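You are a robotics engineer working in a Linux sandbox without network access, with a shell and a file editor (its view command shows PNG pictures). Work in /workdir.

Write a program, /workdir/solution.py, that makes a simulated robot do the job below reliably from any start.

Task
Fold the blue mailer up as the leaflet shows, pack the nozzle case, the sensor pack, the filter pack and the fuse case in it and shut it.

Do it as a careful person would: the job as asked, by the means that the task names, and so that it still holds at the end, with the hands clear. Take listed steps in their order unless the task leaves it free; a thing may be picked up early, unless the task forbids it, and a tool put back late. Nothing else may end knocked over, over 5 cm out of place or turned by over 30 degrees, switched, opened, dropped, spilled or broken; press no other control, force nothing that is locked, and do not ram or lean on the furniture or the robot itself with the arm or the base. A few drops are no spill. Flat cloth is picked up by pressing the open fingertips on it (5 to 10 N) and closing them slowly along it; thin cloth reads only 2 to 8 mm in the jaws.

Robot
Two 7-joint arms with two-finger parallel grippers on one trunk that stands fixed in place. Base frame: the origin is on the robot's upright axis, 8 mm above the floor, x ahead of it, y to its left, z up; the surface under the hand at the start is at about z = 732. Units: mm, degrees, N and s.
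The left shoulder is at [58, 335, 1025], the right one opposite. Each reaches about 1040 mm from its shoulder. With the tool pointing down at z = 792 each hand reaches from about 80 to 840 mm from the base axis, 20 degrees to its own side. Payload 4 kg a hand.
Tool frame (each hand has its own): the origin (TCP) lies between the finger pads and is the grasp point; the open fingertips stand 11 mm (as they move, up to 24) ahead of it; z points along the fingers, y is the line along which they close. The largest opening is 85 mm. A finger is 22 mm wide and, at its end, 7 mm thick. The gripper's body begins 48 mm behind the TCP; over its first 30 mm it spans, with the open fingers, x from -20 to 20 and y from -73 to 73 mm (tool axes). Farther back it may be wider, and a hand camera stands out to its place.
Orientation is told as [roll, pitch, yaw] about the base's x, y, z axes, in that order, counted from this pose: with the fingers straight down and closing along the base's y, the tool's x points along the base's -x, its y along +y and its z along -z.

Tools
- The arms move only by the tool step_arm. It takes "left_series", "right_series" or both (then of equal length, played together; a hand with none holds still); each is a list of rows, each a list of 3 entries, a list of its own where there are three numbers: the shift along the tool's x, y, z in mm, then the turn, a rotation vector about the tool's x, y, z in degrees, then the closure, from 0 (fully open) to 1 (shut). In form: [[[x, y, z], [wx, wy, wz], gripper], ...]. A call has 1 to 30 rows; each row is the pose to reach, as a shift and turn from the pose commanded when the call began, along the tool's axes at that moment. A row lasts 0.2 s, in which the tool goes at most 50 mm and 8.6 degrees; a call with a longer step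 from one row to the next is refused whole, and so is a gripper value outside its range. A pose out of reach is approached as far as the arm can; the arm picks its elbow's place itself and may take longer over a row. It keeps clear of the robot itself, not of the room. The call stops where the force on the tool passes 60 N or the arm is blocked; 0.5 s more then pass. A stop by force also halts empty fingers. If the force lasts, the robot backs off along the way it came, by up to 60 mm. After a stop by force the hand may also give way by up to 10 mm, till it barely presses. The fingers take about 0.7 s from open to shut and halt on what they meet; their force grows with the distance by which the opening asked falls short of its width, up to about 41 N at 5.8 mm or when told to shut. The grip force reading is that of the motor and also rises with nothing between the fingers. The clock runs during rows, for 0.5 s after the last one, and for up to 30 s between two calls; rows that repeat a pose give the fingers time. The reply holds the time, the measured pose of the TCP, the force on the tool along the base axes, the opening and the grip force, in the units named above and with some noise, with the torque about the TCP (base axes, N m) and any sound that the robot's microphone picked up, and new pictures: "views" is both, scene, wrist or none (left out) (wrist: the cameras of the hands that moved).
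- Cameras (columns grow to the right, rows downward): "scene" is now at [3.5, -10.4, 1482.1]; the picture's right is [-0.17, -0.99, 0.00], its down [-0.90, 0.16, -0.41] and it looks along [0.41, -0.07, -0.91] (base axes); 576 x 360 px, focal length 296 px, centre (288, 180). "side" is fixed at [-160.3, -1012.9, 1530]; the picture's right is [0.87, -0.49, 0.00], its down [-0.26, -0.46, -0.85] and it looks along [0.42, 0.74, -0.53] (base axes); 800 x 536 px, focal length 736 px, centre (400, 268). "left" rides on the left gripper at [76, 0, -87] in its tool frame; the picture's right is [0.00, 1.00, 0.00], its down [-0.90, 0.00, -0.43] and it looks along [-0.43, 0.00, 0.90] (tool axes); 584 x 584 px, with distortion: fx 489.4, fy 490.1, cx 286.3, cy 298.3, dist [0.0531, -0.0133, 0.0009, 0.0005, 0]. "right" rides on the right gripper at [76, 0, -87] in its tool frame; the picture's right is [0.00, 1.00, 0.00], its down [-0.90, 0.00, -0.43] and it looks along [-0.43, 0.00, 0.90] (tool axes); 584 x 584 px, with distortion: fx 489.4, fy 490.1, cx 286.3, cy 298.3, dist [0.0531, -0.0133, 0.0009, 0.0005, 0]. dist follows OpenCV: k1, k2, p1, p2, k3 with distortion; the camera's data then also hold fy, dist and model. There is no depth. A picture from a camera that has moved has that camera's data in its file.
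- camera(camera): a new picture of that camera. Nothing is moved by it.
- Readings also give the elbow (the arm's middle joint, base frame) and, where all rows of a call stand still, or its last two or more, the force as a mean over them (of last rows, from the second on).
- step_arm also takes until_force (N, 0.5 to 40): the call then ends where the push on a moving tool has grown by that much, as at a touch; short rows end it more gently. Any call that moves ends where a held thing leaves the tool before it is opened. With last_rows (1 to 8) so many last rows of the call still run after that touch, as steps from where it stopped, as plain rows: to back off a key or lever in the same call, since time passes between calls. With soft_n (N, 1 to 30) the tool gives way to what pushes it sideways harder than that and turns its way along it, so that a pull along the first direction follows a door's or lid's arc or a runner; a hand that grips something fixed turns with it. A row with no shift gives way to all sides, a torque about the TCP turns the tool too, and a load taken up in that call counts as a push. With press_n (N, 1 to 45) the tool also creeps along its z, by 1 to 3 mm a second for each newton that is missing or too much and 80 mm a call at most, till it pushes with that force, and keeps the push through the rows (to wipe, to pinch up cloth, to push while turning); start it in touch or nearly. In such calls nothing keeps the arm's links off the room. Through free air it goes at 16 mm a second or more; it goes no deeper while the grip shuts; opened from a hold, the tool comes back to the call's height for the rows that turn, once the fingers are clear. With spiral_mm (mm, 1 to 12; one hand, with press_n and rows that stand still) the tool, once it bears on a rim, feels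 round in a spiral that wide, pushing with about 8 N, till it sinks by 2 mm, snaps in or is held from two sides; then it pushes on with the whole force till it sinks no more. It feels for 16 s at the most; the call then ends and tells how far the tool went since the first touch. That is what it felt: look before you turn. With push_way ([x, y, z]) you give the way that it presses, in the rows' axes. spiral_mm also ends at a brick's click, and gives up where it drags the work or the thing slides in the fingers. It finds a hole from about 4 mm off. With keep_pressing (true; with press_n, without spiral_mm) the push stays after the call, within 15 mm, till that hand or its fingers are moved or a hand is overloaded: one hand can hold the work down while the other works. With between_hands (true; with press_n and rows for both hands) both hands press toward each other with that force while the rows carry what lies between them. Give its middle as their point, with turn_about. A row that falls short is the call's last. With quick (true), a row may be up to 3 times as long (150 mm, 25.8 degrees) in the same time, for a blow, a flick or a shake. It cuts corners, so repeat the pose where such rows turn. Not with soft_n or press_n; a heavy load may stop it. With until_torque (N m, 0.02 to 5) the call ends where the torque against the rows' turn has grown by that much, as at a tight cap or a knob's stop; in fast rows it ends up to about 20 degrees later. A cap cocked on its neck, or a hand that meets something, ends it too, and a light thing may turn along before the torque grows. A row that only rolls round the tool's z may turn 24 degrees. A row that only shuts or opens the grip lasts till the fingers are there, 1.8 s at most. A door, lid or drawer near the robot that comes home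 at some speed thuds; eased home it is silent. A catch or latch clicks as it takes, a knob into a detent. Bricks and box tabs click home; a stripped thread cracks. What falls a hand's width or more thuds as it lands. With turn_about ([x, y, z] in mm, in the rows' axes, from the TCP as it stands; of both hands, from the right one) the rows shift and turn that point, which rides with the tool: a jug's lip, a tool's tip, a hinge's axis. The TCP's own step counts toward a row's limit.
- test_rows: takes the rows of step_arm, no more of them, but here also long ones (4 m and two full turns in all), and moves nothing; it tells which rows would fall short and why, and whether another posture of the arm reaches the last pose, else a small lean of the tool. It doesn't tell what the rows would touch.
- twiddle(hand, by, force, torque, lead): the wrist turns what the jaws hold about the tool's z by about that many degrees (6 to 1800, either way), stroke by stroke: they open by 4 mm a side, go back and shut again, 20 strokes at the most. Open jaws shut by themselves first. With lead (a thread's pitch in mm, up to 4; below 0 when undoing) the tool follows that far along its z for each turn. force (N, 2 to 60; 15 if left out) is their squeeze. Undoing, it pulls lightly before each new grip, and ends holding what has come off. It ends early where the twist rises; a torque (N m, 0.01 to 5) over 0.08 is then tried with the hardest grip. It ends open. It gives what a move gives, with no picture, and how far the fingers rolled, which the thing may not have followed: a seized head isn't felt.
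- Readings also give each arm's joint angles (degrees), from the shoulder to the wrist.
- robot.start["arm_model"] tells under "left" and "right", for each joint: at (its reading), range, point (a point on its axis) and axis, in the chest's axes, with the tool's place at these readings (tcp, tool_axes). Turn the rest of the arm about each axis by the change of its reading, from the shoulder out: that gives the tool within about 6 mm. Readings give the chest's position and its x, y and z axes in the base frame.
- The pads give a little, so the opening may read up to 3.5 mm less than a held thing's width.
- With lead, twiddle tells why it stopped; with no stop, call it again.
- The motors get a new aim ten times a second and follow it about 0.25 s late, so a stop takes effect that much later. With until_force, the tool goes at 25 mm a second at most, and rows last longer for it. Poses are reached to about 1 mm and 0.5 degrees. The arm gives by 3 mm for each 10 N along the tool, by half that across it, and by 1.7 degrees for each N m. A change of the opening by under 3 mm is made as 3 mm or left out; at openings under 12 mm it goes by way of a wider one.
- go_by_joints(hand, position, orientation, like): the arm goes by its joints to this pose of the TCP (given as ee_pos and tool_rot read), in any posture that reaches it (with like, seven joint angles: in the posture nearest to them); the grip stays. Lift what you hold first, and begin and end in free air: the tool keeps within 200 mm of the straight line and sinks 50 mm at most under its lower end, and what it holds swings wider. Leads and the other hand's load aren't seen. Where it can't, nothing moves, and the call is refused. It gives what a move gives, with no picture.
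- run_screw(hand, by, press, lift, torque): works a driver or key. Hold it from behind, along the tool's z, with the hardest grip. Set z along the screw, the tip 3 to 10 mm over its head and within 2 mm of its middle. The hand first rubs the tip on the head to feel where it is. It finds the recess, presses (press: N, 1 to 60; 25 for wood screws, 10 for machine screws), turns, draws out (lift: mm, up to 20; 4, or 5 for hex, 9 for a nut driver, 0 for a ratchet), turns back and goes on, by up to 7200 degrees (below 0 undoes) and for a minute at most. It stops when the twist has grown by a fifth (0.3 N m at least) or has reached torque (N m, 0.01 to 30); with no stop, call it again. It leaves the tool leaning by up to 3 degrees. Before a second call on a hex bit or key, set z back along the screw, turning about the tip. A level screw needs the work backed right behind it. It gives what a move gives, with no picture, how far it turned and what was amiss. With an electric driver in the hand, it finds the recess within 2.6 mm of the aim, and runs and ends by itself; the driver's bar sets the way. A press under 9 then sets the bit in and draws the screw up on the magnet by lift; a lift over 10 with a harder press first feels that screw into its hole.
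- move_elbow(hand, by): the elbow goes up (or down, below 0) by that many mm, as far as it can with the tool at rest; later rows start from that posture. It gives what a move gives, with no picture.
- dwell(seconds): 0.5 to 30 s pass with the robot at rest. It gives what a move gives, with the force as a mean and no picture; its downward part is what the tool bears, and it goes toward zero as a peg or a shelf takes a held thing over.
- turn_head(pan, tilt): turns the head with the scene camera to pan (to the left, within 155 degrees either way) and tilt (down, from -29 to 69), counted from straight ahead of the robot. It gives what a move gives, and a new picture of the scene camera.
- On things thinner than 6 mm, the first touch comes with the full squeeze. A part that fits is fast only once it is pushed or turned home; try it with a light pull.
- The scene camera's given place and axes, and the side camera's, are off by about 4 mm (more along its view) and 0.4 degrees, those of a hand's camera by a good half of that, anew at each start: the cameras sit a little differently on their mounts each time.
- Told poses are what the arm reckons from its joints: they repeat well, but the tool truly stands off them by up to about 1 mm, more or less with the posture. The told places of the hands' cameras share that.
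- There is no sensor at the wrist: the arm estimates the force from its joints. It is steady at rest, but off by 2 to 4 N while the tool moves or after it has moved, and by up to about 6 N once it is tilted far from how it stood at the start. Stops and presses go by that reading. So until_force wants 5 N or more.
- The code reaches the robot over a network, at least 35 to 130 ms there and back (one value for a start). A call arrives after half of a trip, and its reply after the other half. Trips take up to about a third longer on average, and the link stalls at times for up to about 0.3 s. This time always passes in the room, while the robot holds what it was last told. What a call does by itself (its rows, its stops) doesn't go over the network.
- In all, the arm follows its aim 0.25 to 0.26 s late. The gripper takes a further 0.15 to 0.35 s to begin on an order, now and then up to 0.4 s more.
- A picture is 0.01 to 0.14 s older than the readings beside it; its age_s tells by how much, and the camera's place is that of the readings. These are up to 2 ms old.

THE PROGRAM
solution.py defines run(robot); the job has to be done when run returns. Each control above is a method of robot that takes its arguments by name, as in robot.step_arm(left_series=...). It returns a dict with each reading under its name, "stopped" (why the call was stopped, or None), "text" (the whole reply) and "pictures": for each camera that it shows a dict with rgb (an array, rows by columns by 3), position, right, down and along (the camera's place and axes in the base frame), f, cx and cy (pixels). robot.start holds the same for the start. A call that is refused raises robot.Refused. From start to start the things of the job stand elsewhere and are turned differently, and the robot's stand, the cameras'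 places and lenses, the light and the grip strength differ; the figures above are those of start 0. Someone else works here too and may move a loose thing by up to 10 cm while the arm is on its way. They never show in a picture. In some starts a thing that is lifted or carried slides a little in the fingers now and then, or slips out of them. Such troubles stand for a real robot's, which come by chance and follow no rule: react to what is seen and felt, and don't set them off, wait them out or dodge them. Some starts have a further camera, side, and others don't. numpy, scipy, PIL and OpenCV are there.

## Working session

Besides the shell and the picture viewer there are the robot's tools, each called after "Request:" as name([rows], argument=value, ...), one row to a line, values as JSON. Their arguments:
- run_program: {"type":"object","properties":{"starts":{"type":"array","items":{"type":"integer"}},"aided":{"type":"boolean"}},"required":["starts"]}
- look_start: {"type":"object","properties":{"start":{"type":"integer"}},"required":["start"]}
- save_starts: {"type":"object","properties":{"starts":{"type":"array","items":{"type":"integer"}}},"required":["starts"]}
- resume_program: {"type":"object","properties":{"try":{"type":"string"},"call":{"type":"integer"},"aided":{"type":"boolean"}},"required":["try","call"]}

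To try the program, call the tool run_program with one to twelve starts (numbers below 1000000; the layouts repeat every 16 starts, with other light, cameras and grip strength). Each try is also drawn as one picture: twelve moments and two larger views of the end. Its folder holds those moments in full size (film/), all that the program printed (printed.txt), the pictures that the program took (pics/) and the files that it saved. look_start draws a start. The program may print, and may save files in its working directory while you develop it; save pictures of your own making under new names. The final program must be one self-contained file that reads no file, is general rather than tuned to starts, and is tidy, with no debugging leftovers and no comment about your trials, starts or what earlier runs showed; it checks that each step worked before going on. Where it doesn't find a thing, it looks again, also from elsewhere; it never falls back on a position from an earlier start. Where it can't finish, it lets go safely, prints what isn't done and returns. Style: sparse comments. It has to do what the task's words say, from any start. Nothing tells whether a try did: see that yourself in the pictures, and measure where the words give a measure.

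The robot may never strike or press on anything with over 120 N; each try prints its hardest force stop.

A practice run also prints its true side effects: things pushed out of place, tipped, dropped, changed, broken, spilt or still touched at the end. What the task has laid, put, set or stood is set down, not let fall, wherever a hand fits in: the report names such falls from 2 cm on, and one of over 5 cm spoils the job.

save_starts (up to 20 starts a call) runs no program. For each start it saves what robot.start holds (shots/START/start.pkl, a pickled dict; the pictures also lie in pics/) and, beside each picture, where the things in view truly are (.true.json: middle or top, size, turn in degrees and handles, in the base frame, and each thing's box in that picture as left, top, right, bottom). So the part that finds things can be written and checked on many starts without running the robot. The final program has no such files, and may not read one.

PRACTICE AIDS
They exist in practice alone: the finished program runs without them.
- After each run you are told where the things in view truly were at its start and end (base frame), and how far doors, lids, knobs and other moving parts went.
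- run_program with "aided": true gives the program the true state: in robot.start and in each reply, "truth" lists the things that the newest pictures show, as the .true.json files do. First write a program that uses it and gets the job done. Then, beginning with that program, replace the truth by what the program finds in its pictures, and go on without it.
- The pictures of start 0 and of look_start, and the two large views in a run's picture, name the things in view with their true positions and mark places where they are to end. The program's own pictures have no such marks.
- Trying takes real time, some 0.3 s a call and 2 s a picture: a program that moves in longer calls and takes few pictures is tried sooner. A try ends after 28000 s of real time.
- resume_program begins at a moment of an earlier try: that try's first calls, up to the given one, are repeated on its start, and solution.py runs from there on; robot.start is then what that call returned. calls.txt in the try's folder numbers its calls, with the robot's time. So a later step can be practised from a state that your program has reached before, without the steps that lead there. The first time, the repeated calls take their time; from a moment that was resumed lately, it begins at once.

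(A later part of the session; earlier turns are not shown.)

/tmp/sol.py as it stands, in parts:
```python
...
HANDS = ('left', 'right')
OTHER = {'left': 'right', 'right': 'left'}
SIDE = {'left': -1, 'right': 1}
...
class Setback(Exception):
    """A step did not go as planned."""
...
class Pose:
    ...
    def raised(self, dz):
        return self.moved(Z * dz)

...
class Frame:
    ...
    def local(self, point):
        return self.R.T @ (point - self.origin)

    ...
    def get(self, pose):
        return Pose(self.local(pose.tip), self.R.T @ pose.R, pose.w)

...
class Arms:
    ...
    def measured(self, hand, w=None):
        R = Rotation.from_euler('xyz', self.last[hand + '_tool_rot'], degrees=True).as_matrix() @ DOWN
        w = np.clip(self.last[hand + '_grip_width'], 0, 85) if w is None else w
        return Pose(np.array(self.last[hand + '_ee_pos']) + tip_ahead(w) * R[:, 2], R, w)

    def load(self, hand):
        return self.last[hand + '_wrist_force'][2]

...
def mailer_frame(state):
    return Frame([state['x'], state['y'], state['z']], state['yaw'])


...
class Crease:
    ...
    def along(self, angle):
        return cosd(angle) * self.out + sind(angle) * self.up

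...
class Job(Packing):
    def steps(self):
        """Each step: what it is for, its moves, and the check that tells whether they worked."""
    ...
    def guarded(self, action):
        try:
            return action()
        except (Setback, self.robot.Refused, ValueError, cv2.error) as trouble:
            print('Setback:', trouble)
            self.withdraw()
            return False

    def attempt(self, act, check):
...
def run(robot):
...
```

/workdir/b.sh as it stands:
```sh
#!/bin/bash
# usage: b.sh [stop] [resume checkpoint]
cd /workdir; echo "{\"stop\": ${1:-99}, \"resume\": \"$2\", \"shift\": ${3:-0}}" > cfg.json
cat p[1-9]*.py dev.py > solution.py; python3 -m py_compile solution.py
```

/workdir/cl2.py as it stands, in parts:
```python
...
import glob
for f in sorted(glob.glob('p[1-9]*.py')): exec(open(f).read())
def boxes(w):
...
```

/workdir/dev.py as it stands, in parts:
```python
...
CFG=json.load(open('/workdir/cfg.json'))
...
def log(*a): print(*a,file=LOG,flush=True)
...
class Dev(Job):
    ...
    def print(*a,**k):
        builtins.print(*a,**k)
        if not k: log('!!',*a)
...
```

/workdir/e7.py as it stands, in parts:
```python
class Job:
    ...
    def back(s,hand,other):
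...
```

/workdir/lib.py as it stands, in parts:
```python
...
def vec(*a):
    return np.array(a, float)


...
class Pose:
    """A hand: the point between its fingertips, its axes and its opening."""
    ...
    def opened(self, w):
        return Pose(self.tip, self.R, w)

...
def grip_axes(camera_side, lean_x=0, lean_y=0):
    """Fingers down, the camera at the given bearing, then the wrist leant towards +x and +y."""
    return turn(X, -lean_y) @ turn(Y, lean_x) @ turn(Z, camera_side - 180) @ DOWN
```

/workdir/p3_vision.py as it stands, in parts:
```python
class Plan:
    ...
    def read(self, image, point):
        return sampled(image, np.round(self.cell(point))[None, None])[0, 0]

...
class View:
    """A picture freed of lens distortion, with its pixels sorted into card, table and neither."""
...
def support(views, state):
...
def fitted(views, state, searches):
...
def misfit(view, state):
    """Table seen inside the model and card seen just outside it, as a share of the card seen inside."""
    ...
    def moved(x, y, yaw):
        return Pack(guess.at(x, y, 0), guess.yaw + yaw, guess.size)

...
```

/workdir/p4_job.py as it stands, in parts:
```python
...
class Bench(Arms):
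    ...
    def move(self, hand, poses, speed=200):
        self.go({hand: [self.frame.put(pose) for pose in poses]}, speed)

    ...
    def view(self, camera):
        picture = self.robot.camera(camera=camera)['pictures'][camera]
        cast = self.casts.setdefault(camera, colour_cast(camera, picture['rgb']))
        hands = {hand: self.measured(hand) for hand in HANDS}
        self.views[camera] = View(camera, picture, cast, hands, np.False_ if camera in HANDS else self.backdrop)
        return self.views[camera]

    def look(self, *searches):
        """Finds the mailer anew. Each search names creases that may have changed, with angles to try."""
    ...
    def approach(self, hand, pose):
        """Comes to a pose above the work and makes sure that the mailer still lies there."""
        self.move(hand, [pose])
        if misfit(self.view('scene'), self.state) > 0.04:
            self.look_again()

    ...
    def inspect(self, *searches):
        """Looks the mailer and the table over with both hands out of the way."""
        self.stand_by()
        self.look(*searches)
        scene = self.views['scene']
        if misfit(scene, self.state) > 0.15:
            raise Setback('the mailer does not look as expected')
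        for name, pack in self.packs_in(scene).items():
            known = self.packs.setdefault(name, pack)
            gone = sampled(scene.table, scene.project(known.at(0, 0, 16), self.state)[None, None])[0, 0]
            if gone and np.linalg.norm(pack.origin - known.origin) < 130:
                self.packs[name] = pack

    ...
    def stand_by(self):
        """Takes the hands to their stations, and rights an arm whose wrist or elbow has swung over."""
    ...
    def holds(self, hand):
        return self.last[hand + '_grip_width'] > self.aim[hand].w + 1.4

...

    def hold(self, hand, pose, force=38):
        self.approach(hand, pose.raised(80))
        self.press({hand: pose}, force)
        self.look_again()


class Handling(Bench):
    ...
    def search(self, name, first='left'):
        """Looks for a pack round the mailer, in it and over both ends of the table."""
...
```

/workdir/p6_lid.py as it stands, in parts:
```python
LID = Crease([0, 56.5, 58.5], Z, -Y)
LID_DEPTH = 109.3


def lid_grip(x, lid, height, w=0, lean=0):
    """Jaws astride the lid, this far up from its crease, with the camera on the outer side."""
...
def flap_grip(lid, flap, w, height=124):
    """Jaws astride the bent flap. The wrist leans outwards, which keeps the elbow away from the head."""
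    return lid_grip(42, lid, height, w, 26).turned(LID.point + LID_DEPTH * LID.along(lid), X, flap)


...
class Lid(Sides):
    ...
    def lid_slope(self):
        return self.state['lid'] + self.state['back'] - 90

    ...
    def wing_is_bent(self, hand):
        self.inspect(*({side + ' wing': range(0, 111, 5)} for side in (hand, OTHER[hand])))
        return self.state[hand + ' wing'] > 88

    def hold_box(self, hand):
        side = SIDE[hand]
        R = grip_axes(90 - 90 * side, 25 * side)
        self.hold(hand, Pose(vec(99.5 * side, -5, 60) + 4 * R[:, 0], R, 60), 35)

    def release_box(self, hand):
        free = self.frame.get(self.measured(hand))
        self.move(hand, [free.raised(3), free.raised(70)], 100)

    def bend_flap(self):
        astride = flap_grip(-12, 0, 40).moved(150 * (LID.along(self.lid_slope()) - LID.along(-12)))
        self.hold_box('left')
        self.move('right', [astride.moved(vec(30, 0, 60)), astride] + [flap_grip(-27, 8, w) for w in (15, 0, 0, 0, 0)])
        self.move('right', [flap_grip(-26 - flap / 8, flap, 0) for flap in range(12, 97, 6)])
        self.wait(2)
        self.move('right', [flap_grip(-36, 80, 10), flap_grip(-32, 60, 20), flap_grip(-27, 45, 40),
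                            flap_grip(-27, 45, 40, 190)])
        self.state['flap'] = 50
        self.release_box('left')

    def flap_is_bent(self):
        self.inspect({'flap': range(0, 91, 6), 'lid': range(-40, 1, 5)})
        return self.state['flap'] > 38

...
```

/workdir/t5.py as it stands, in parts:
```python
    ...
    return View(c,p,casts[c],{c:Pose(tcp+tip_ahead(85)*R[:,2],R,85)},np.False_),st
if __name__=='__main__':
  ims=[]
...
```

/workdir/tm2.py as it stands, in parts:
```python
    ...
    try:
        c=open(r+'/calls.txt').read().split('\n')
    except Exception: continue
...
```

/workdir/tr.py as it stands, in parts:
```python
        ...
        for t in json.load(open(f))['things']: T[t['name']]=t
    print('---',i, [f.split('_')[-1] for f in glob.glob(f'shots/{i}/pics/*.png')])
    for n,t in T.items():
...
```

Request:
run_program(starts=[167], aided=true)

```text
start 167: the program ran to its end; ended at 542 s after 342 calls; force stops 0; side effects: none; picture: runs/115_start167/film.png
truly, at the start (base frame, mm): blue mailer middle [430.0, -36.0, 740.0], turned -120.0 degrees; nozzle case middle [390.0, 212.0, 746.0], turned 78.0 degrees; blue mailer inside top [434.0, -38.0, 741.0], turned -120.0 degrees; sensor pack middle [555.0, 188.0, 747.0], turned -166.0 degrees; filter pack middle [361.0, -426.0, 746.0], turned 179.0 degrees; fuse case middle [363.0, -313.0, 746.0], turned -44.0 degrees; blue mailer right lid wing middle [523.0, -214.0, 740.0], turned to 0.0 degrees (shut 90.0, open 0.0); blue mailer left inner wall middle [526.0, 128.0, 740.0], turned to 0.0 degrees (shut 90.0, open 0.0); blue mailer right back ear middle [443.0, -182.0, 740.0], turned to 0.0 degrees (shut 90.0, open 0.0); blue mailer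 left wall top middle [510.0, 101.0, 740.0], turned to 0.0 degrees (shut 90.0, open 0.0); blue mailer left outer wall middle [494.0, 74.0, 740.0], turned to -0.0 degrees (shut 90.0, open 0.0); blue mailer left front ear middle [418.0, 110.0, 740.0], turned to -0.0 degrees (shut 90.0, open 0.0); blue mailer lid middle [576.0, -121.0, 740.0], turned to -0.0 degrees (shut 90.0, open 0.0); blue mailer right wall top middle [351.0, -173.0, 740.0], turned to 0.0 degrees (shut 90.0, open 0.0); blue mailer right outer wall middle [367.0, -146.0, 740.0], turned to -0.0 degrees (shut 90.0, open 0.0); blue mailer right inner wall middle [335.0, -200.0, 740.0], turned to 0.0 degrees (shut 90.0, open 0.0)
truly, at the end (base frame, mm): blue mailer middle [438.0, -6.0, 740.0], turned -90.0 degrees; nozzle case middle [376.0, 301.0, 746.0], turned 77.0 degrees; blue mailer inside top [442.0, -6.0, 741.0], turned -90.0 degrees; sensor pack middle [621.0, 280.0, 747.0], turned -167.0 degrees; filter pack middle [361.0, -426.0, 746.0], turned 179.0 degrees; fuse case middle [395.0, -329.0, 746.0], turned -44.0 degrees; blue mailer right lid wing middle [506.0, -92.0, 855.0], turned to 94.5 degrees (shut 90.0, open 0.0); blue mailer left lid wing middle [507.0, 81.0, 855.0], turned to 89.6 degrees (shut 90.0, open 0.0); blue mailer right wall top middle [438.0, -101.0, 796.0], turned to 93.3 degrees (shut 90.0, open 0.0); blue mailer left wall top middle [439.0, 89.0, 797.0], turned to 90.3 degrees (shut 90.0, open 0.0); blue mailer tuck flap middle [544.0, -6.0, 914.0], turned to 51.9 degrees (shut 90.0, open 0.0); blue mailer right outer wall middle [438.0, -104.0, 768.0], turned to 89.5 degrees (shut 90.0, open 0.0); blue mailer left outer wall middle [439.0, 93.0, 768.0], turned to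 89.5 degrees (shut 90.0, open 0.0); blue mailer left inner wall middle [439.0, 86.0, 769.0], turned to 89.0 degrees (shut 90.0, open 0.0); blue mailer right inner wall middle [438.0, -97.0, 768.0], turned to 86.0 degrees (shut 90.0, open 0.0); blue mailer left front ear middle [407.0, 89.0, 767.0], turned to 89.5 degrees (shut 90.0, open 0.0)
truly, parts that move: blue mailer right lid wing turns from 90 (shut) to 0 (open) degrees: 0 at the start, 0 to 165.3 on the way, 94.5 at the end; blue mailer left inner wall turns from 90 (shut) to 0 (open) degrees: 0 at the start, 0 to 103.1 on the way, 89 at the end; blue mailer right back ear turns from 90 (shut) to 0 (open) degrees: 0 at the start, -59.3 to 158.2 on the way, 89.5 at the end; blue mailer left wall top turns from 90 (shut) to 0 (open) degrees: 0 at the start, 0 to 97 on the way, 90.3 at the end; blue mailer left outer wall turns from 90 (shut) to 0 (open) degrees: -0 at the start, -0.2 to 90.5 on the way, 89.5 at the end; blue mailer left front ear turns from 90 (shut) to 0 (open) degrees: -0 at the start, -20.9 to 160.1 on the way, 89.5 at the end; blue mailer lid turns from 90 (shut) to 0 (open) degrees: -0 at the start, -66.2 to 23.3 on the way, -31 at the end; blue mailer right wall top turns from 90 (shut) to 0 (open) degrees: 0 at the start, 0 to 99.1 on the way, 93.3 at the end
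tries 0:1@35 1:1@139 2:1@163 3:1@194 4:1@216 5:1@253 6:1@290 7:1@307 8:1@324 9:1@342
```

```bash
cd /workdir && sed -n '/CHECKPOINT 7/,$p' runs/115_start167/log.txt | grep -v "joints" | sed -E 's/ (L|R)(o|t|i|fe|be)=[-0-9/]+//g' | cut -c1-190
```

```text
== CHECKPOINT 7 call 290: bend the left wing
291 t466 bend_wing:5 |l -201.4,120.9,199.7 w0.0 F-0,-1,-0 M0,-0 y0 lid=-32 flap=1
292 t468 approach:2 |r 21.7,144.6,217.5 w54.8 F-0,0,-0 M0,-0 y0 back=89 lid=-32 flap=1
294 t471 bend_wing:7 |r 20.7,98.2,149.4 w4.4 F-0,0,5 M0,-7 y0 TILT5 back=90 lid=-19 flap=12
  LOOK 297 450.7,-6.7,737.6 -90.3 err -0.6,-8.7,6.0 0.3 mis 0.001,0.061,0.023 front=77/89 back=91/90 lid=-20/-19 flap=7/12 0.3s
298 t474 push_wing:3 |l -111.5,101.4,110.4 w0.0 F0,-2,0 M-1,-8 y0 TILT6 back=90 lid=-18 flap=12
299 t477 push_wing:4 |l -55.3,58.4,124.9 w0.0 F-1,-2,0 M-1,-6 y-1 TILT7 back=90 Lw=158 lid=-16 flap=11
300 t480 wait |l -55.3,58.4,125.1 w0.0 F-1,-2,-0 |r 20.3,97.9,150.5 w4.0 F-1,1,7 M-1,-6 y-1 TILT7 back=90 Lw=157 lid=-15 flap=11
301 t484 push_wing:6 |l -189.7,54.7,226.2 w0.0 F-0,2,-1 M-1,-6 y-1 TILT7 back=90 Lw=90 lid=-15 flap=10
302 t486 bend_wing:12 |r 21.1,144.9,217.5 w54.8 F1,-0,0 M-1,-8 y-1 back=90 Lw=90 lid=-27 flap=1
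303 t488 stand_by:2 |l -159.4,-11.2,229.6 w85.0 F1,0,-1 |r 159.9,-8.6,229.9 w85.0 F-0,-0,-0 M-1,-8 y-1 Lw=90 flap=1
  LOOK 306 443.5,-5.9,737.6 -90.7 err 0.1,-0.5,1.0 -0.3 mis 0.001,0.005,0.003 front=92/89 back=90/90 lid=-26/-27 flap=6/1 Lw=94/90 Rw=2/0 0.6s
  SEE 306 s noz 376,300 e-0,-1 fus 395,-327 e0,2 fil 361,-423 e-0,3
== CHECKPOINT 8 call 307: bend the right wing
308 t493 bend_wing:5 |r 201.6,118.7,204.6 w0.0 F0,1,0 M0,-0 y-0 Lw=90 lid=-27 flap=1
309 t495 approach:2 |l -21.4,131.6,224.3 w55.2 F-0,-1,-1 M0,-0 y-0 back=90 Lw=90 lid=-27 flap=1
311 t498 bend_wing:7 |l -21.4,92.1,151.5 w4.0 F1,0,3 M0,-3 y-0 TILT1 back=90 Lw=90 lid=-21 flap=9
  LOOK 314 439.8,-5.1,737.6 -90.5 err 0.9,0.2,2.0 -0.5 mis 0.002,0.109,0.009 front=90/89 back=89/90 lid=-21/-21 flap=6/9 Lw=94/90 Rw=2/0 0.5s
315 t501 push_wing:3 |r 111.5,104.4,108.0 w0.0 F-0,1,-1 M1,0 y-1 TILT2 back=90 Lw=90 lid=-20 flap=9
316 t505 push_wing:4 |r 55.6,63.0,125.7 w0.0 F1,-0,1 M1,2 y0 TILT1 back=90 Lw=90 lid=-19 Rw=165 flap=8
317 t508 wait |l -20.4,96.1,152.4 w4.0 F1,0,6 |r 56.0,63.5,126.0 w0.0 F1,-1,1 M1,3 y0 TILT2 back=90 Lw=90 lid=-19 Rw=165 flap=8
318 t512 push_wing:6 |r 188.3,60.0,225.8 w0.0 F-0,-0,-0 M1,3 y-1 TILT1 back=90 Lw=90 lid=-19 Rw=94 flap=8
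319 t514 bend_wing:12 |l -21.8,132.1,223.6 w54.8 F1,-2,-1 M-0,-2 y0 back=91 Lw=90 lid=-26 Rw=94 flap=1
320 t517 stand_by:2 |l -159.3,-11.2,229.6 w85.0 F-0,-1,-2 |r 160.3,-7.8,229.7 w84.8 F0,1,0 M-0,-2 y0 Lw=90 Rw=94 flap=1
  LOOK 323 438.6,-5.6,737.6 -90.2 err -0.6,-0.6,1.0 0.2 mis 0.001,0.004,0.002 front=92/89 back=91/91 lid=-26/-26 flap=5/1 Lw=92/90 Rw=97/94 0.4s
  SEE 323 s noz 376,301 e-0,-0 fus 395,-327 e-0,2 fil 361,-424 e0,2
== CHECKPOINT 9 call 324: bend the flap
325 t520 approach:2 |l -103.0,-5.7,138.2 w60.4 F-1,-1,1 M-1,-1 y0 front=89 Lw=90 lid=-26 Rw=94 flap=1
327 t521 press:2 |l -103.1,-5.5,62.6 w60.4 F-2,-3,-1 M-1,-1 y0 back=91 front=89 Lw=90 lid=-26 Rw=94
328 t522 press:6 |l -101.8,-4.3,56.9 w62.4 F-4,-6,30 M0,-1 y0 back=91 front=89 Lw=90 lid=-26 Rw=94
329 t523 press:6 |l -101.8,-4.2,56.9 w62.8 F-4,-6,32 M0,-1 y0 back=91 front=89 Lw=90 lid=-26 Rw=94
  LOOK 332 438.6,-5.9,737.6 -90.3 err 0.1,-0.6,1.0 0.3 mis 0.002,0.003,0.002 front=92/89 back=91/91 lid=-27/-26 flap=5/1 Lw=92/90 Rw=97/94 0.3s
333 t528 bend_flap:3 |r 41.1,111.0,169.9 w2.8 F-2,-0,0 M0,-1 y0 front=89 Lw=90 lid=-28 Rw=94 flap=8
334 t532 bend_flap:4 |r 41.8,111.4,154.2 w2.8 F-2,-1,3 M0,0 y0 front=90 Lw=90 lid=-35 Rw=94 flap=95
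335 t534 wait |l -101.9,-4.3,56.8 w62.8 F-4,-6,32 |r 42.1,111.9,153.5 w2.8 F-1,-0,4 M0,-1 y0 front=90 Lw=90 lid=-36 Rw=94 flap=96
336 t537 bend_flap:6 |r 42.7,81.5,233.1 w40.0 F1,-0,-0 M0,-1 y0 back=90 front=90 Lw=90 Rw=94 flap=52
337 t538 release_box:2 |l -101.3,-4.5,127.0 w63.2 F-1,-1,-1 M0,-1 y0 front=90 Lw=90 lid=-31 Rw=94 flap=52
338 t541 stand_by:2 |l -160.0,-10.8,229.7 w84.8 F-0,-2,-1 |r 159.8,-9.3,229.4 w85.0 F2,1,-0 M0,-1 y0 Lw=90 Rw=94 flap=52
  LOOK 341 438.7,-6.3,737.6 -90.4 err -0.3,-0.8,1.0 0.4 mis 0.004,0.004,0.002 front=92/90 back=89/90 lid=-31/-31 flap=58/52 Lw=92/90 Rw=97/94 0.5s
  SEE 341 s noz 376,301 e-0,-0 fus 395,-327 e0,2 fil 361,-423 e0,3
== CHECKPOINT 10 call 342: pack the nozzle case
!! tries 0:1@35 1:1@139 2:1@163 3:1@194 4:1@216 5:1@253 6:1@290 7:1@307 8:1@324 9:1@342
```

```bash
cd /workdir && cat ed.py && python3 - <<'E'
def sub(f,a,b):
    s=open(f).read(); assert s.count(a)==1,(f,a,s.count(a)); open(f,'w').write(s.replace(a,b))
sub('p4_job.py','''    def hold(self, hand, pose, force=38):
        self.approach(hand, pose.raised(80))
''','''    def hold(self, hand, pose, force=38, aside=0):
        self.approach(hand, pose.moved(vec(aside, 0, 80)))
''')
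sub('p6_lid.py','''    def hold_box(self, hand):
        side = SIDE[hand]
        R = grip_axes(90 - 90 * side, 25 * side)
        self.hold(hand, Pose(vec(99.5 * side, -5, 60) + 4 * R[:, 0], R, 60), 35)
''','''    def hold_box(self, hand):
        """Presses on a side wall, coming in from outside so as to pass the wing."""
        side = SIDE[hand]
        R = grip_axes(90 - 90 * side, 25 * side)
        self.hold(hand, Pose(vec(99.5 * side, -5, 60) + 4 * R[:, 0], R, 60), 35, 35 * side)
''')
sub('p6_lid.py','''[free.raised(3), free.raised(70)], 100)''','''[free.raised(3), free.moved(vec(35 * SIDE[hand], 0, 70))], 100)''')
sub('p6_lid.py','''        astride = flap_grip(-12, 0, 40).moved(150 * (LID.along(self.lid_slope()) - LID.along(-12)))
        self.hold_box('left')
        self.move('right', [astride.moved(vec(30, 0, 60)), astride] + [flap_grip(-27, 8, w) for w in (15, 0, 0, 0, 0)])
        self.move('right', [flap_grip(-26 - flap / 8, flap, 0) for flap in range(12, 97, 6)])
''','''        self.hold_box('left')
        lid, flap = self.lid_slope(), self.state['flap']
        first = np.clip(-15 - lid, flap - 15, flap + 15)
        grip = flap_grip(lid, first, 0)
        astride = grip.opened(50).moved(41 * (LID.along(lid + flap) - LID.along(lid + first)))
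        self.move('right', [astride.moved(30 * X + 60 * LID.along(lid + first)), astride, grip.opened(15)] + [grip] * 4)
        if not self.holds('right'):
            raise Setback('the fingers have missed the flap')
        self.move('right', [flap_grip(*angles, 0) for angles in np.linspace((lid, first), (-38, 96), 16)])
''')
sub('p6_lid.py','''{'flap': range(0, 91, 6), 'lid': range(-40, 1, 5)}''','''{'flap': range(-60, 91, 6), 'lid': range(-40, 21, 5)}''')
E
sed -n 53,100p p3_vision.py; ls runs/115_start167/looks | tail -4; ls runs/115_start167/pics | tail -12; ls -d runs/*/looks | wc -l; cat lib.py | head -40
```

```text
def sub(f,a,b):
    s=open(f).read(); assert s.count(a)==1,(f,a,s.count(a)); open(f,'w').write(s.replace(a,b))
def fn(f,name,new):
    """replace a def (method or function) by new text"""
    import re
    s=open(f).read(); m=re.search(r'^( *)def '+name+r'\(.*?(?=\n\n+(?:\1|)(?:def |class |@|[A-Z_]+ = )|\n*\Z)',s,re.S|re.M); assert m,name
    open(f,'w').write(s[:m.start()]+new.strip('\n')+s[m.end():])
class View:
    """A picture freed of lens distortion, with its pixels sorted into card, table and neither."""

    def __init__(self, camera, picture, cast, hands, backdrop):
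        self.camera, self.position, self.hands = camera, np.array(picture['position']), hands
        self.axes = np.array([picture['right'], picture['down'], picture['along']]).T
        self.K = np.array([[picture['f'], 0, picture['cx']], [0, picture.get('fy', picture['f']), picture['cy']],
                           [0, 0, 1]])
        self.rgb = cv2.undistort(np.uint8(picture['rgb']), self.K, np.array(picture.get('dist', [0.] * 5)))
        self.tint = blueness(self.rgb) - cast
        fingers = [self.project(block, {}) for block in finger_corners(hands[camera])] if camera in HANDS else []
        hidden = ndimage.binary_dilation(filled(self.tint.shape, fingers), iterations=14)
        self.card = ndimage.binary_opening(self.tint > 0.28, np.ones((2, 2))) & ~backdrop & ~hidden
        self.table = (self.tint < -0.16) & (self.rgb[..., 0] > 35) & ~hidden
        self.pale = (self.rgb[..., 0] > 140) & ~self.card & ~hidden
        self.vote = np.float32(np.select([self.card, self.table], [1, -1], 0 if camera in HANDS else -0.2))
        self.cuts = np.minimum(cv2.morphologyEx(self.tint, cv2.MORPH_BLACKHAT, np.ones((11, 11))), 1.2)
        self.edges, self.normals = self.card_edges()

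    def placed(self, state):
        """The camera's place and axes, set right by what is known of its mount."""
        fix = [state.get((self.camera, i), 0) for i in range(6)]
        return self.position + self.axes @ fix[:3], self.axes @ turn(fix[3:])

    def project(self, points, state):
        position, axes = self.placed(state)
        seen = (points - position) @ (axes @ self.K.T)
        return seen[..., :2] / np.maximum(seen[..., 2:], 20)

    def on_level(self, pixels, z, state):
        position, axes = self.placed(state)
        rays = np.c_[pixels, np.ones(len(pixels))] @ (axes @ np.linalg.inv(self.K)).T
        return (position + rays * (z - position[2]) / np.minimum(rays[:, 2:], -0.05))[:, :2]

    def on_hand(self, point):
        """Whether a gripper is seen where the point would be."""
        margin, length = (9, 35) if self.camera in HANDS else (48, 300)
        parts = np.array([pose.tip + pose.R @ (0, sign * (pose.w / 2 + 3), -behind) - self.position
                          for pose in self.hands.values() for sign in (1, -1) for behind in range(10, length, 10)])
        ray = point - self.position
        return np.linalg.norm(np.cross(parts, ray), axis=1).min() < margin * np.linalg.norm(ray)

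    def laid_on(self, plan, image, z, state):
        return sampled(image, self.project(np.insert(plan.grid * 1., 2, z, axis=2), state))

    def card_edges(self):
        """Points where card borders on table, finer than a pixel, and their outward normals."""
        rows, columns = np.nonzero(self.card & ~ndimage.binary_erosion(self.card))
314.pkl
323.pkl
332.pkl
341.pkl
362_scene.json
362_scene.png
363_left.json
363_left.png
364_right.json
364_right.png
371_scene.json
371_scene.png
372_left.json
372_left.png
373_right.json
373_right.png
66
import numpy as np, cv2
from scipy.spatial.transform import Rotation as Rot

HANDS = ('left', 'right')
DOWN = np.diag([-1., 1., -1.])
X, Y, Z = np.eye(3)
LOWEST_BEARING = {'left': -215, 'right': -145}


def vec(*a):
    return np.array(a, float)


def unit(v):
    return np.asarray(v, float) / np.linalg.norm(v)


def turn(axis, deg):
    return Rot.from_rotvec(unit(axis) * deg, degrees=True).as_matrix()


def rotvec(R):
    return Rot.from_matrix(R).as_rotvec(degrees=True)


def tip_ahead(width):
    return 11 + np.sqrt(57.5 ** 2 - (width / 2 - 5.7) ** 2) - 44.2


class Pose:
    """A hand: the point between its fingertips, its axes and its opening."""

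    def __init__(self, tip, R, w):
        self.tip, self.R, self.w = np.array(tip, float), R, float(w)

    @property
    def tcp(self):
        return self.tip - tip_ahead(self.w) * self.R[:, 2]

    def moved(self, d):
```

```bash
cd /workdir && cat > t.py <<'E'
import glob,pickle,json,os,sys
exec(''.join(open(f).read() for f in sorted(glob.glob('p[1-9]*.py'))))
from multiprocessing import Pool
def views_at(run,n,casts):
    calls=[int(l.split()[0]) for l in open(run+'/calls.txt') if l.strip().endswith('camera')]
    pics=sorted(glob.glob(run+'/pics/*.png'),key=lambda f:int(os.path.basename(f).split('_')[0]))
    m=dict(zip(calls[::-1],pics[::-1])); out=[]
    P={}
    for k,cam in zip((n-2,n-1,n),('scene','left','right')):
        f=m[k]; assert cam in f
        p=json.load(open(f[:-3]+'json')); p['rgb']=cv2.imread(f)[...,::-1].copy(); P[cam]=p
    hands={}
    for h in HANDS:
        p=P[h]; A=np.array([p['right'],p['down'],p['along']]).T; B=np.array([[0,1,0],[-.903,0,-.43],[-.43,0,.903]]).T
        R=A@B.T; tcp=np.array(p['position'])-R@vec(76,0,-87); hands[h]=Pose(tcp+11*R[:,2],R,85)
    return [View(c,P[c],casts[c],hands,np.False_) for c in P]
OLD={'flap': range(0, 91, 6), 'lid': range(-40, 1, 5)}; NEW={'flap': range(-60, 91, 6), 'lid': range(-40, 21, 5)}
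def one(run):
    for f in sorted(glob.glob(run+'/looks/*.pkl')):
        try: before,after,casts,T=pickle.load(open(f,'rb'))
        except Exception: continue
        if before.get('flap')==50:
            try: V=views_at(run,int(os.path.basename(f)[:-4]),casts)
            except Exception as e: return run+' skip '+repr(e)
            a=fitted(V,before,[OLD]); b=fitted(V,before,[NEW])
            return '%s true %.0f %.0f old %.0f %.0f new %.0f %.0f'%(run[5:],T['lid']['now'],T['tuck flap']['now'],a['lid'],a['flap'],b['lid'],b['flap'])
if __name__=='__main__':
    R=[r for r in Pool(8).map(one,sorted(os.path.dirname(d) for d in glob.glob('runs/*/looks'))) if r]
    print('\n'.join(r for r in R if 'skip' not in r)); print(sum('skip' in r for r in R),'skipped',[r for r in R if 'skip' in r][:2])
    before,after,casts,T=pickle.load(open('runs/115_start167/looks/341.pkl','rb'))
    for n in (322,342,362,379):
        b=fitted(views_at('runs/114_start167',n,casts),before,[NEW,{'left wing':range(0,111,5)}]); print(n,[round(b[k]) for k in ('x','y','yaw','lid','back','flap','left wing')])
E
python3 t.py
```

```text
056_start12 true -24 51 old -23 55 new -23 55
056_start13 true -22 51 old -22 54 new -22 54
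058_start12 true -29 52 old -29 54 new -29 54
058_start3 true -26 52 old -26 55 new -26 55
060_start3 true -25 51 old -26 55 new -26 55
061_start3 true -34 52 old -34 54 new -34 54
063_start12 true -31 51 old -31 52 new -31 52
063_start2 true -32 52 old -32 56 new -32 56
073_start0 true -30 51 old -30 53 new -30 -18
073_start1 true -31 52 old -31 55 new -31 55
073_start10 true -29 52 old -29 54 new -29 54
073_start11 true -31 52 old -31 58 new -31 58
073_start2 true -32 52 old -32 55 new -32 55
073_start4 true -31 51 old -30 0 new -30 -18
073_start5 true -29 52 old -29 56 new -29 56
073_start6 true -30 52 old -30 56 new -30 56
073_start7 true -29 52 old -28 56 new -28 56
073_start8 true -30 52 old -30 54 new -30 54
073_start9 true -29 52 old -29 56 new -29 56
074_start1 true -29 51 old -29 54 new -29 54
074_start12 true -31 51 old -31 52 new -31 52
074_start13 true -29 51 old -29 53 new -29 53
074_start14 true -29 51 old -29 54 new -29 54
074_start15 true -29 52 old -29 54 new -29 54
074_start3 true -29 52 old -29 54 new -29 54
074_start4 true -30 51 old -29 0 new -29 -18
074_start9 true -28 51 old -28 56 new -28 56
115_start167 true -31 52 old -31 58 new -31 58
0 skipped []
322 [435, -3, -91, -7, 90, 4, 72]
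342 [437, -6, -90, 3, 91, -22, 79]
362 [443, -10, -93, -4, 90, -10, 83]
379 [443, -12, -93, -5, 91, -9, 83]
```

```bash
cd /workdir && python3 - <<'E'
s=open('t.py').read()
s=s.replace("def views_at(run,n,casts):","def back(run):\n    for f in sorted(glob.glob(run+'/cp*.pkl'))[::-1]: return pickle.load(open(f,'rb'))['job'].get('backdrop',np.False_)\ndef views_at(run,n,casts,B):")
s=s.replace("hands,np.False_) for c in P]","hands,B if c=='scene' else np.False_) for c in P]").replace("[:-4]),casts)","[:-4]),casts,back(run))").replace("n,casts),before","n,casts,back('runs/115_start167')),before")
s=s.replace("for n in (322,342,362,379)","for n in (306,322,333,342,362,379)")
s=s.replace("b['lid'],b['flap'])\n","b['lid'],b['flap'])+' margin %.0f'%(support(V,a)-max(support(V,{**a,'flap':f}) for f in range(-60,20,6)))\n")
open('t.py','w').write(s)
E
python3 t.py
```

```text
28 skipped ['runs/056_start12 skip TypeError("ufunc \'invert\' not supported for the input types, and the inputs could not be safely coerced to any supported types according to the casting rule \'\'safe\'\'")', 'runs/056_start13 skip TypeError("ufunc \'invert\' not supported for the input types, and the inputs could not be safely coerced to any supported types according to the casting rule \'\'safe\'\'")']Traceback (most recent call last):
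  File "/workdir/t.py", line 34, in <module>
    b=fitted(views_at('runs/114_start167',n,casts,back('runs/115_start167')),before,[NEW,{'left wing':range(0,111,5)}]); print(n,[round(b[k]) for k in ('x','y','yaw','lid','back','flap','left wing')])
             ~~~~~~~~^^^^^^^^^^^^^^^^^^^^^^^^^^^^^^^^^^^^^^^^^^^^^^^^^^^^^^^
  File "/workdir/t.py", line 18, in views_at
    return [View(c,P[c],casts[c],hands,B if c=='scene' else np.False_) for c in P]
            ~~~~^^^^^^^^^^^^^^^^^^^^^^^^^^^^^^^^^^^^^^^^^^^^^^^^^^^^^^
  File "<string>", line 367, in __init__
TypeError: ufunc 'invert' not supported for the input types, and the inputs could not be safely coerced to any supported types according to the casting rule ''safe''
```

```bash
cd /workdir && sed -i 's/; B=np.array(\[\[0,1,0\]/; M=np.array([[0,1,0]/; s/R=A@B.T/R=A@M.T/' t.py && python3 t.py
```

```text
056_start12 true -24 51 old -23 55 new -23 55 margin 1247
056_start13 true -22 51 old -22 54 new -22 54 margin 1484
058_start12 true -29 52 old -29 54 new -29 54 margin 592
058_start3 true -26 52 old -26 55 new -26 55 margin 1467
060_start3 true -25 51 old -26 55 new -26 55 margin 1520
061_start3 true -34 52 old -34 54 new -34 54 margin 518
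063_start12 true -31 51 old -31 52 new -31 52 margin 622
063_start2 true -32 52 old -32 56 new -32 56 margin 349
073_start0 true -30 51 old -30 53 new -30 53 margin 131
073_start1 true -31 52 old -31 55 new -31 55 margin 194
073_start10 true -29 52 old -29 54 new -29 54 margin 772
073_start11 true -31 52 old -31 58 new -31 58 margin 520
073_start2 true -32 52 old -32 55 new -32 55 margin 250
073_start4 true -31 51 old -30 52 new -30 52 margin 98
073_start5 true -29 52 old -29 56 new -29 56 margin 386
073_start6 true -30 52 old -30 56 new -30 56 margin 528
073_start7 true -29 52 old -28 56 new -28 56 margin 501
073_start8 true -30 52 old -30 54 new -30 54 margin 595
073_start9 true -29 52 old -29 56 new -29 56 margin 654
074_start1 true -29 51 old -29 54 new -29 54 margin 291
074_start12 true -31 51 old -31 52 new -31 52 margin 229
074_start13 true -29 51 old -29 53 new -29 53 margin 768
074_start14 true -29 51 old -29 54 new -29 54 margin 896
074_start15 true -29 52 old -29 54 new -29 54 margin 368
074_start3 true -29 52 old -29 54 new -29 54 margin 868
074_start4 true -30 51 old -29 52 new -29 52 margin 147
074_start9 true -28 51 old -28 56 new -28 56 margin 599
115_start167 true -31 52 old -31 58 new -31 58 margin 608
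0 skipped []
306 [443, -3, -91, -5, 90, 6, 70]
322 [435, -3, -91, -7, 90, 4, 72]
333 [436, -6, -91, 3, 90, 2, 77]
342 [437, -6, -90, 3, 91, -22, 79]
362 [443, -10, -93, -4, 90, -10, 83]
379 [443, -12, -93, -5, 91, -9, 83]
```

```bash
cd /workdir && cat > t2.py <<'E'
from t import *
run='runs/114_start167'; B=back('runs/115_start167')
print(sorted(os.listdir('runs/115_start167/looks'))[-14:])
cams=[int(l.split()[0]) for l in open(run+'/calls.txt') if l.strip().endswith('camera')]
ends=[n for n in cams if n-1 in cams and n-2 in cams and n+1 not in cams and 140<n<335]; print(ends)
L=[pickle.load(open(f,'rb')) for f in sorted(glob.glob('runs/115_start167/looks/*.pkl'))[-18:]]
for n in ends:
    V=views_at(run,n,L[0][2],B)
    st=max((l[1] for l in L),key=lambda s:support(V,s))
    b=fitted(V,st,[{'lid':range(-40,21,4),'flap':(0,10)}]); F=mailer_frame(b)
    print(n,[round(b[k]) for k in ('x','y','yaw','lid','back','flap','left wing','left outer','right outer')],'%.3f'%misfit(V[0],b),[F.local(V[0].hands[h].tcp).round() for h in HANDS])
E
python3 t2.py; grep "LOOK" runs/115_start167/log.txt | tail -18 | sed -E 's/.*LOOK ([0-9]+).*(back=[-0-9/]+) (lid=[-0-9/]+).*/\1 \2 \3/' | tr '\n' ';'
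```

```text
['180.pkl', '193.pkl', '202.pkl', '215.pkl', '224.pkl', '252.pkl', '261.pkl', '289.pkl', '297.pkl', '306.pkl', '314.pkl', '323.pkl', '332.pkl', '341.pkl']
[141, 149, 164, 173, 181, 194, 202, 218, 226, 254, 262, 290, 297, 306, 313, 322, 327, 333]
141 [444, 60, 186, 0, 0, 1, 0, 0, 0] 0.001 [array([  -1., -108.,  241.]), array([ 31., 215., 241.])]
149 [444, 59, 186, 2, 0, -14, 0, 0, 0] 0.001 [array([ -1., -13.,  17.]), array([ 32., 214., 241.])]
164 [445, 60, 186, -26, 79, 3, 0, 0, 0] 0.011 [array([  -0., -106.,  241.]), array([ 32., 216., 241.])]
173 [445, -1, -90, -35, 79, 0, 0, 0, 0] 0.001 [array([-162.,  -12.,  241.]), array([161.,  -9., 240.])]
181 [445, -1, -90, -34, 78, 0, 0, 0, 0] 0.001 [array([-162.,  -12.,  241.]), array([35., -4., 29.])]
194 [445, -1, -90, -28, 74, 10, 0, 0, 0] 0.001 [array([-161.,  -10.,  240.]), array([161.,  -7., 241.])]
202 [445, -1, -90, -36, 78, 0, 0, 0, 0] 0.001 [array([-35.,  -4.,  29.]), array([162.,  -7., 241.])]
218 [445, -1, -90, -27, 74, 10, 0, 0, 0] 0.002 [array([-161.,  -12.,  242.]), array([161.,  -7., 239.])]
226 [445, -1, -90, -26, 84, 10, 0, 0, 0] 0.001 [array([-161.,  -12.,  242.]), array([95.,  1., 27.])]
254 [446, -1, -90, -28, 87, 8, 0, 90, 0] 0.002 [array([-161.,  -12.,  241.]), array([162.,  -8., 240.])]
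262 [446, -1, -91, -29, 88, 1, 0, 90, 0] 0.002 [array([-94.,  -0.,  28.]), array([162.,  -7., 241.])]
290 [447, -4, -91, -27, 88, 8, 0, 90, 92] 0.001 [array([-163.,  -13.,  241.]), array([160.,  -7., 240.])]
297 [441, -4, -91, -12, 83, 7, 0, 90, 90] 0.013 [array([-212.,  130.,  223.]), array([ 23., 108., 173.])]
306 [443, -3, -91, -5, 90, 7, 92, 90, 90] 0.049 [array([-159.,  -10.,  241.]), array([163.,  -3., 240.])]
313 [435, -3, -91, -4, 85, -3, 92, 90, 90] 0.053 [array([-21.,  85., 179.]), array([212., 115., 239.])]
322 [435, -3, -91, -7, 89, 4, 92, 90, 90] 0.011 [array([-161.,  -12.,  241.]), array([162.,  -5., 240.])]
327 [441, -3, -91, 8, 84, 6, 92, 90, 90] 0.018 [array([-111.,  -12.,  157.]), array([162., -11., 240.])]
333 [436, -6, -91, 4, 90, 2, 92, 90, 90] 0.006 [array([-114.,    0.,   72.]), array([159.,  -7., 240.])]
  LOOK 138 442.6,58.9,737.6 186.1 err 0.6,-0.1,1.0 -0.1 mis 0.001,0.009,0.003 front=86/84 Lfe=0/-8 Rfe=0/-8 0.4s;  LOOK 147 442.0,58.3,737.6 186.1 err -0.1,-0.7,1.0 -0.1 mis 0.001,0.005,0.003 front=85/84 Lfe=0/-8 Rfe=0/-8 0.3s;162 back=82/83 lid=-30/-31;172 back=78/77 lid=-32/-32;180 back=78/77 lid=-32/-32;193 back=76/77 lid=-30/-32;202 back=79/77 lid=-37/-32;215 back=73/73 lid=-30/-32;224 back=83/86 lid=-27/-32;252 back=87/86 lid=-30/-32;261 back=88/88 lid=-31/-32;289 back=88/89 lid=-29/-32;297 back=91/90 lid=-20/-19;306 back=90/90 lid=-26/-27;314 back=89/90 lid=-21/-21;323 back=91/91 lid=-26/-26;332 back=91/91 lid=-27/-26;341 back=89/90 lid=-31/-31;
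```

```bash
cd /workdir && cat > exp.py <<'E'
for h in HANDS: s.aim[h]=s.measured(h)
for c in ('scene','left','right'): s.view(c)
T=s.robot.T
print({n:T[n].get('now') for n in ('lid','tuck flap','left lid wing','right lid wing','back wall')}, T['blue mailer'])
for h in HANDS: print(h,s.last[h+'_ee_pos'],s.last[h+'_tool_rot'],s.last[h+'_wrist_force'],s.last[h+'_grip_width'])
E
./b.sh 99 runs/115_start167/cp8.pkl
```

```text
(no output)
```

Request:
resume_program(try="114_start167", call=300, aided=true)

```text
start 167: the program ran to its end; ended at 483 s after 3 calls; force stops 0; side effects: spares mailer lid is still touched; spares mailer flap is still touched; spares mailer left dust is still touched; picture: runs/116_start167/film.png
truly, at the start (base frame, mm): blue mailer middle [430.0, -36.0, 740.0], turned -120.0 degrees; nozzle case middle [390.0, 212.0, 746.0], turned 78.0 degrees; blue mailer inside top [434.0, -38.0, 741.0], turned -120.0 degrees; sensor pack middle [555.0, 188.0, 747.0], turned -166.0 degrees; filter pack middle [361.0, -426.0, 746.0], turned 179.0 degrees; fuse case middle [363.0, -313.0, 746.0], turned -44.0 degrees; blue mailer right lid wing middle [523.0, -214.0, 740.0], turned to 0.0 degrees (shut 90.0, open 0.0); blue mailer left inner wall middle [526.0, 128.0, 740.0], turned to 0.0 degrees (shut 90.0, open 0.0); blue mailer right back ear middle [443.0, -182.0, 740.0], turned to 0.0 degrees (shut 90.0, open 0.0); blue mailer left wall top middle [510.0, 101.0, 740.0], turned to 0.0 degrees (shut 90.0, open 0.0); blue mailer left outer wall middle [494.0, 74.0, 740.0], turned to -0.0 degrees (shut 90.0, open 0.0); blue mailer left front ear middle [418.0, 110.0, 740.0], turned to -0.0 degrees (shut 90.0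, open 0.0); blue mailer lid middle [576.0, -121.0, 740.0], turned to -0.0 degrees (shut 90.0, open 0.0); blue mailer right wall top middle [351.0, -173.0, 740.0], turned to 0.0 degrees (shut 90.0, open 0.0); blue mailer right outer wall middle [367.0, -146.0, 740.0], turned to -0.0 degrees (shut 90.0, open 0.0); blue mailer right inner wall middle [335.0, -200.0, 740.0], turned to 0.0 degrees (shut 90.0, open 0.0)
truly, at the end (base frame, mm): blue mailer middle [444.0, -2.0, 753.0], turned -91.0 degrees; nozzle case middle [356.0, 296.0, 746.0], turned 77.0 degrees; blue mailer inside top [449.0, -3.0, 753.0], turned -91.0 degrees; sensor pack middle [621.0, 281.0, 747.0], turned -166.0 degrees; filter pack middle [361.0, -426.0, 746.0], turned 179.0 degrees; fuse case middle [395.0, -328.0, 746.0], turned -44.0 degrees; blue mailer tuck flap middle [553.0, -5.0, 923.0], turned to 6.4 degrees (shut 90.0, open 0.0); blue mailer left lid wing middle [523.0, 65.0, 851.0], turned to 151.9 degrees (shut 90.0, open 0.0); blue mailer lid middle [530.0, -4.0, 847.0], turned to -4.6 degrees (shut 90.0, open 0.0); blue mailer left wall top middle [460.0, 93.0, 808.0], turned to 91.0 degrees (shut 90.0, open 0.0); blue mailer right lid wing middle [528.0, -112.0, 848.0], turned to 0.1 degrees (shut 90.0, open 0.0); blue mailer left back ear middle [484.0, 92.0, 772.0], turned to 89.5 degrees (shut 90.0, open 0.0); blue mailer left inner wall middle [453.0, 89.0, 781.0], turned to 88.3 degrees (shut 90.0, open 0.0); blue mailer left outer wall middle [453.0, 96.0, 781.0], turned to 89.5 degrees (shut 90.0, open 0.0); blue mailer back wall middle [506.0, -4.0, 767.0], turned to 89.7 degrees (shut 90.0, open 0.0); blue mailer left front ear middle [422.0, 93.0, 787.0], turned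 to 89.5 degrees (shut 90.0, open 0.0)
truly, parts that move: blue mailer right lid wing turns from 90 (shut) to 0 (open) degrees: 0 at the start, 0 to 0.1 on the way, 0.1 at the end; blue mailer left inner wall turns from 90 (shut) to 0 (open) degrees: 0 at the start, 0 to 103.1 on the way, 88.3 at the end; blue mailer right back ear turns from 90 (shut) to 0 (open) degrees: 0 at the start, -41.6 to 159.8 on the way, 89.5 at the end; blue mailer left wall top turns from 90 (shut) to 0 (open) degrees: 0 at the start, 0 to 97.2 on the way, 91 at the end; blue mailer left outer wall turns from 90 (shut) to 0 (open) degrees: -0 at the start, -0 to 90.5 on the way, 89.5 at the end; blue mailer left front ear turns from 90 (shut) to 0 (open) degrees: -0 at the start, -22.2 to 160 on the way, 89.5 at the end; blue mailer lid turns from 90 (shut) to 0 (open) degrees: -0 at the start, -60.1 to 20.7 on the way, -4.6 at the end; blue mailer right wall top turns from 90 (shut) to 0 (open) degrees: 0 at the start, 0 to 98.9 on the way, 93.3 at the end
{'lid': -4.6, 'tuck flap': 6.4, 'left lid wing': 151.9, 'right lid wing': 0.1, 'back wall': 89.7} {'name': 'blue mailer', 'centre': [444.0, -2.0, 753.0], 'size': [196.0, 113.0, 3.0], 'yaw': -91.0, 'tilt': 13, 'foot_top_z': [738.0, 767.0]}
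left [504.0, 57.1, 885.8] [14.9, -0.2, 179.1] [-1.5, 1.0, -0.9] 0.0
right [549.1, -27.5, 912.1] [12.4, 0.0, 89.0] [0.1, 0.1, 6.6] 3.6
```

```bash
cd /workdir; for f in runs/0[7-9]*/log.txt runs/10*/log.txt; do if grep -q "bend_wing:7" $f; then python3 - $f <<'E'
import sys,re
L=open(sys.argv[1]).read().split('\n'); o=[]
on=False
for l in L:
    if 'bend the left wing' in l: on=True
    if 'bend the flap' in l: break
    if on and (' approach:2' in l or ' wait ' in l or 'bend_wing:12' in l):
        t=re.search(r'TILT(\d+)',l); lid=re.search(r'lid=(-?\d+)',l); F=re.findall(r'w[34]\.\d F\S+,(-?\d+)',l); w=re.findall(r'[LR]w=(\d+)',l)
        o.append(('W' if ' wait ' in l else '')+(lid[1] if lid else '?')+('/t'+t[1] if t else '')+('/F'+F[0] if F else '')+('/w'+w[-1] if w and 'approach' not in l else ''))
print(sys.argv[1][5:-8],' '.join(o))
E
fi; done
```

```text
073_start0 -34 -24/t1 W-23/t2/F4/w152 -28 -20/w85 W-20/F5/w157
073_start1 -35 -26 W-26/w158 -28 -20/w88 W-19/F5/w149
073_start10 -33 -26 W-27/t1/w157 -27 -22/w88 W-22/F3/w160
073_start11 -33 -24/t1 W-23/t1/F6/w152 -27 -21/w85 W-22/F3/w156
073_start2 -35 -25/t1 W-25/w149 -29 -24/w83 W-24/w160
073_start4 -33 -21/t2 W-20/t2/F7/w148 -27 -17/w82 W-16/F4/w157
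073_start5 -32 -22 W-21/t1/F5/w154 -26 -18/w86 W-18/F5/w158
073_start6 -33 -25/t2 W-25/t2/w152 -27 -22/w85 W-22/F5/w158
073_start7 -29 -19 W-19/F4/w156 -24 -18/t2/w87 W-17/F5/w148
073_start8 -31 -21 W-21/F3/w150 -25 -20/w83 W-19/F3/w159
073_start9 -29 -20 W-19/F5/w154 -24 -17/w86 W-16/F6/w156
074_start1 -33 -16/t5 W-14/t7/F8/w156 -26 -19/t2/w89 W-17/t3/F5/w164
074_start12 -34 -25 W-24/w162 -28 -21/w94 W-20/F2/w166
074_start13 -33 -24 W-23/F6/w162 -27 -21/w94 W-21/F1/w168
074_start14 -29 -20/t2 W-19/t3/F3/w166 -24 -22/w96 W-22/F4/w169
074_start15 -29 -23/t1 W-23/t1/F5/w155 -24 -20/w88 W-20/F4/w158
074_start3 -30 -24 W-21/t2/F4/w161 -24 -22/w92 W-22/F5/w168
074_start4 -33 -23 W-22/F4/w161 -27 -23/w92 W-22/F4/w162
074_start9 -30 -21/t1 W-20/F5/w162 -25 -22/w93 W-21/F6/w163
088_start107 
```

```bash
cd /workdir && python3 - <<'E'
from ed import *
sub('p6_lid.py','''LID_DEPTH = 109.3
''','''LID_DEPTH = 109.3
OPEN_LID = range(-40, 21, 5)
OVER_FLAP = Pose([110, 70, 300], grip_axes(0, 12), 85)
''')
sub('p6_lid.py','''self.inspect(*({side + ' wing': range(0, 111, 5)} for side in (hand, OTHER[hand])))''','''self.inspect({'lid': OPEN_LID}, *({side + ' wing': range(0, 111, 5)} for side in (hand, OTHER[hand])))''')
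sub('p6_lid.py','''        self.inspect({'flap': range(-60, 91, 6), 'lid': range(-40, 21, 5)})
''','''        self.stand_by()
        self.move('right', [OVER_FLAP] * 2)
        self.look({'flap': range(-60, 91, 6), 'lid': OPEN_LID})
        self.inspect()
''')
E
cat > exp.py <<'E'
for h in HANDS: s.aim[h]=s.measured(h,85)
st=s.steps(); k=CFG['shift']
if k==9: s.state['flap']=50
ok=s.guarded(st[k][2]); print('check',ok)
for i in range(k+bool(ok),min(CFG['stop'],len(st))):
    log('== STEP',i)
    if not s.attempt(st[i][1],st[i][2]): print('FAILED',st[i][0]); break
E
./b.sh 99 runs/115_start167/cp8.pkl 7
```

```text
(no output)
```

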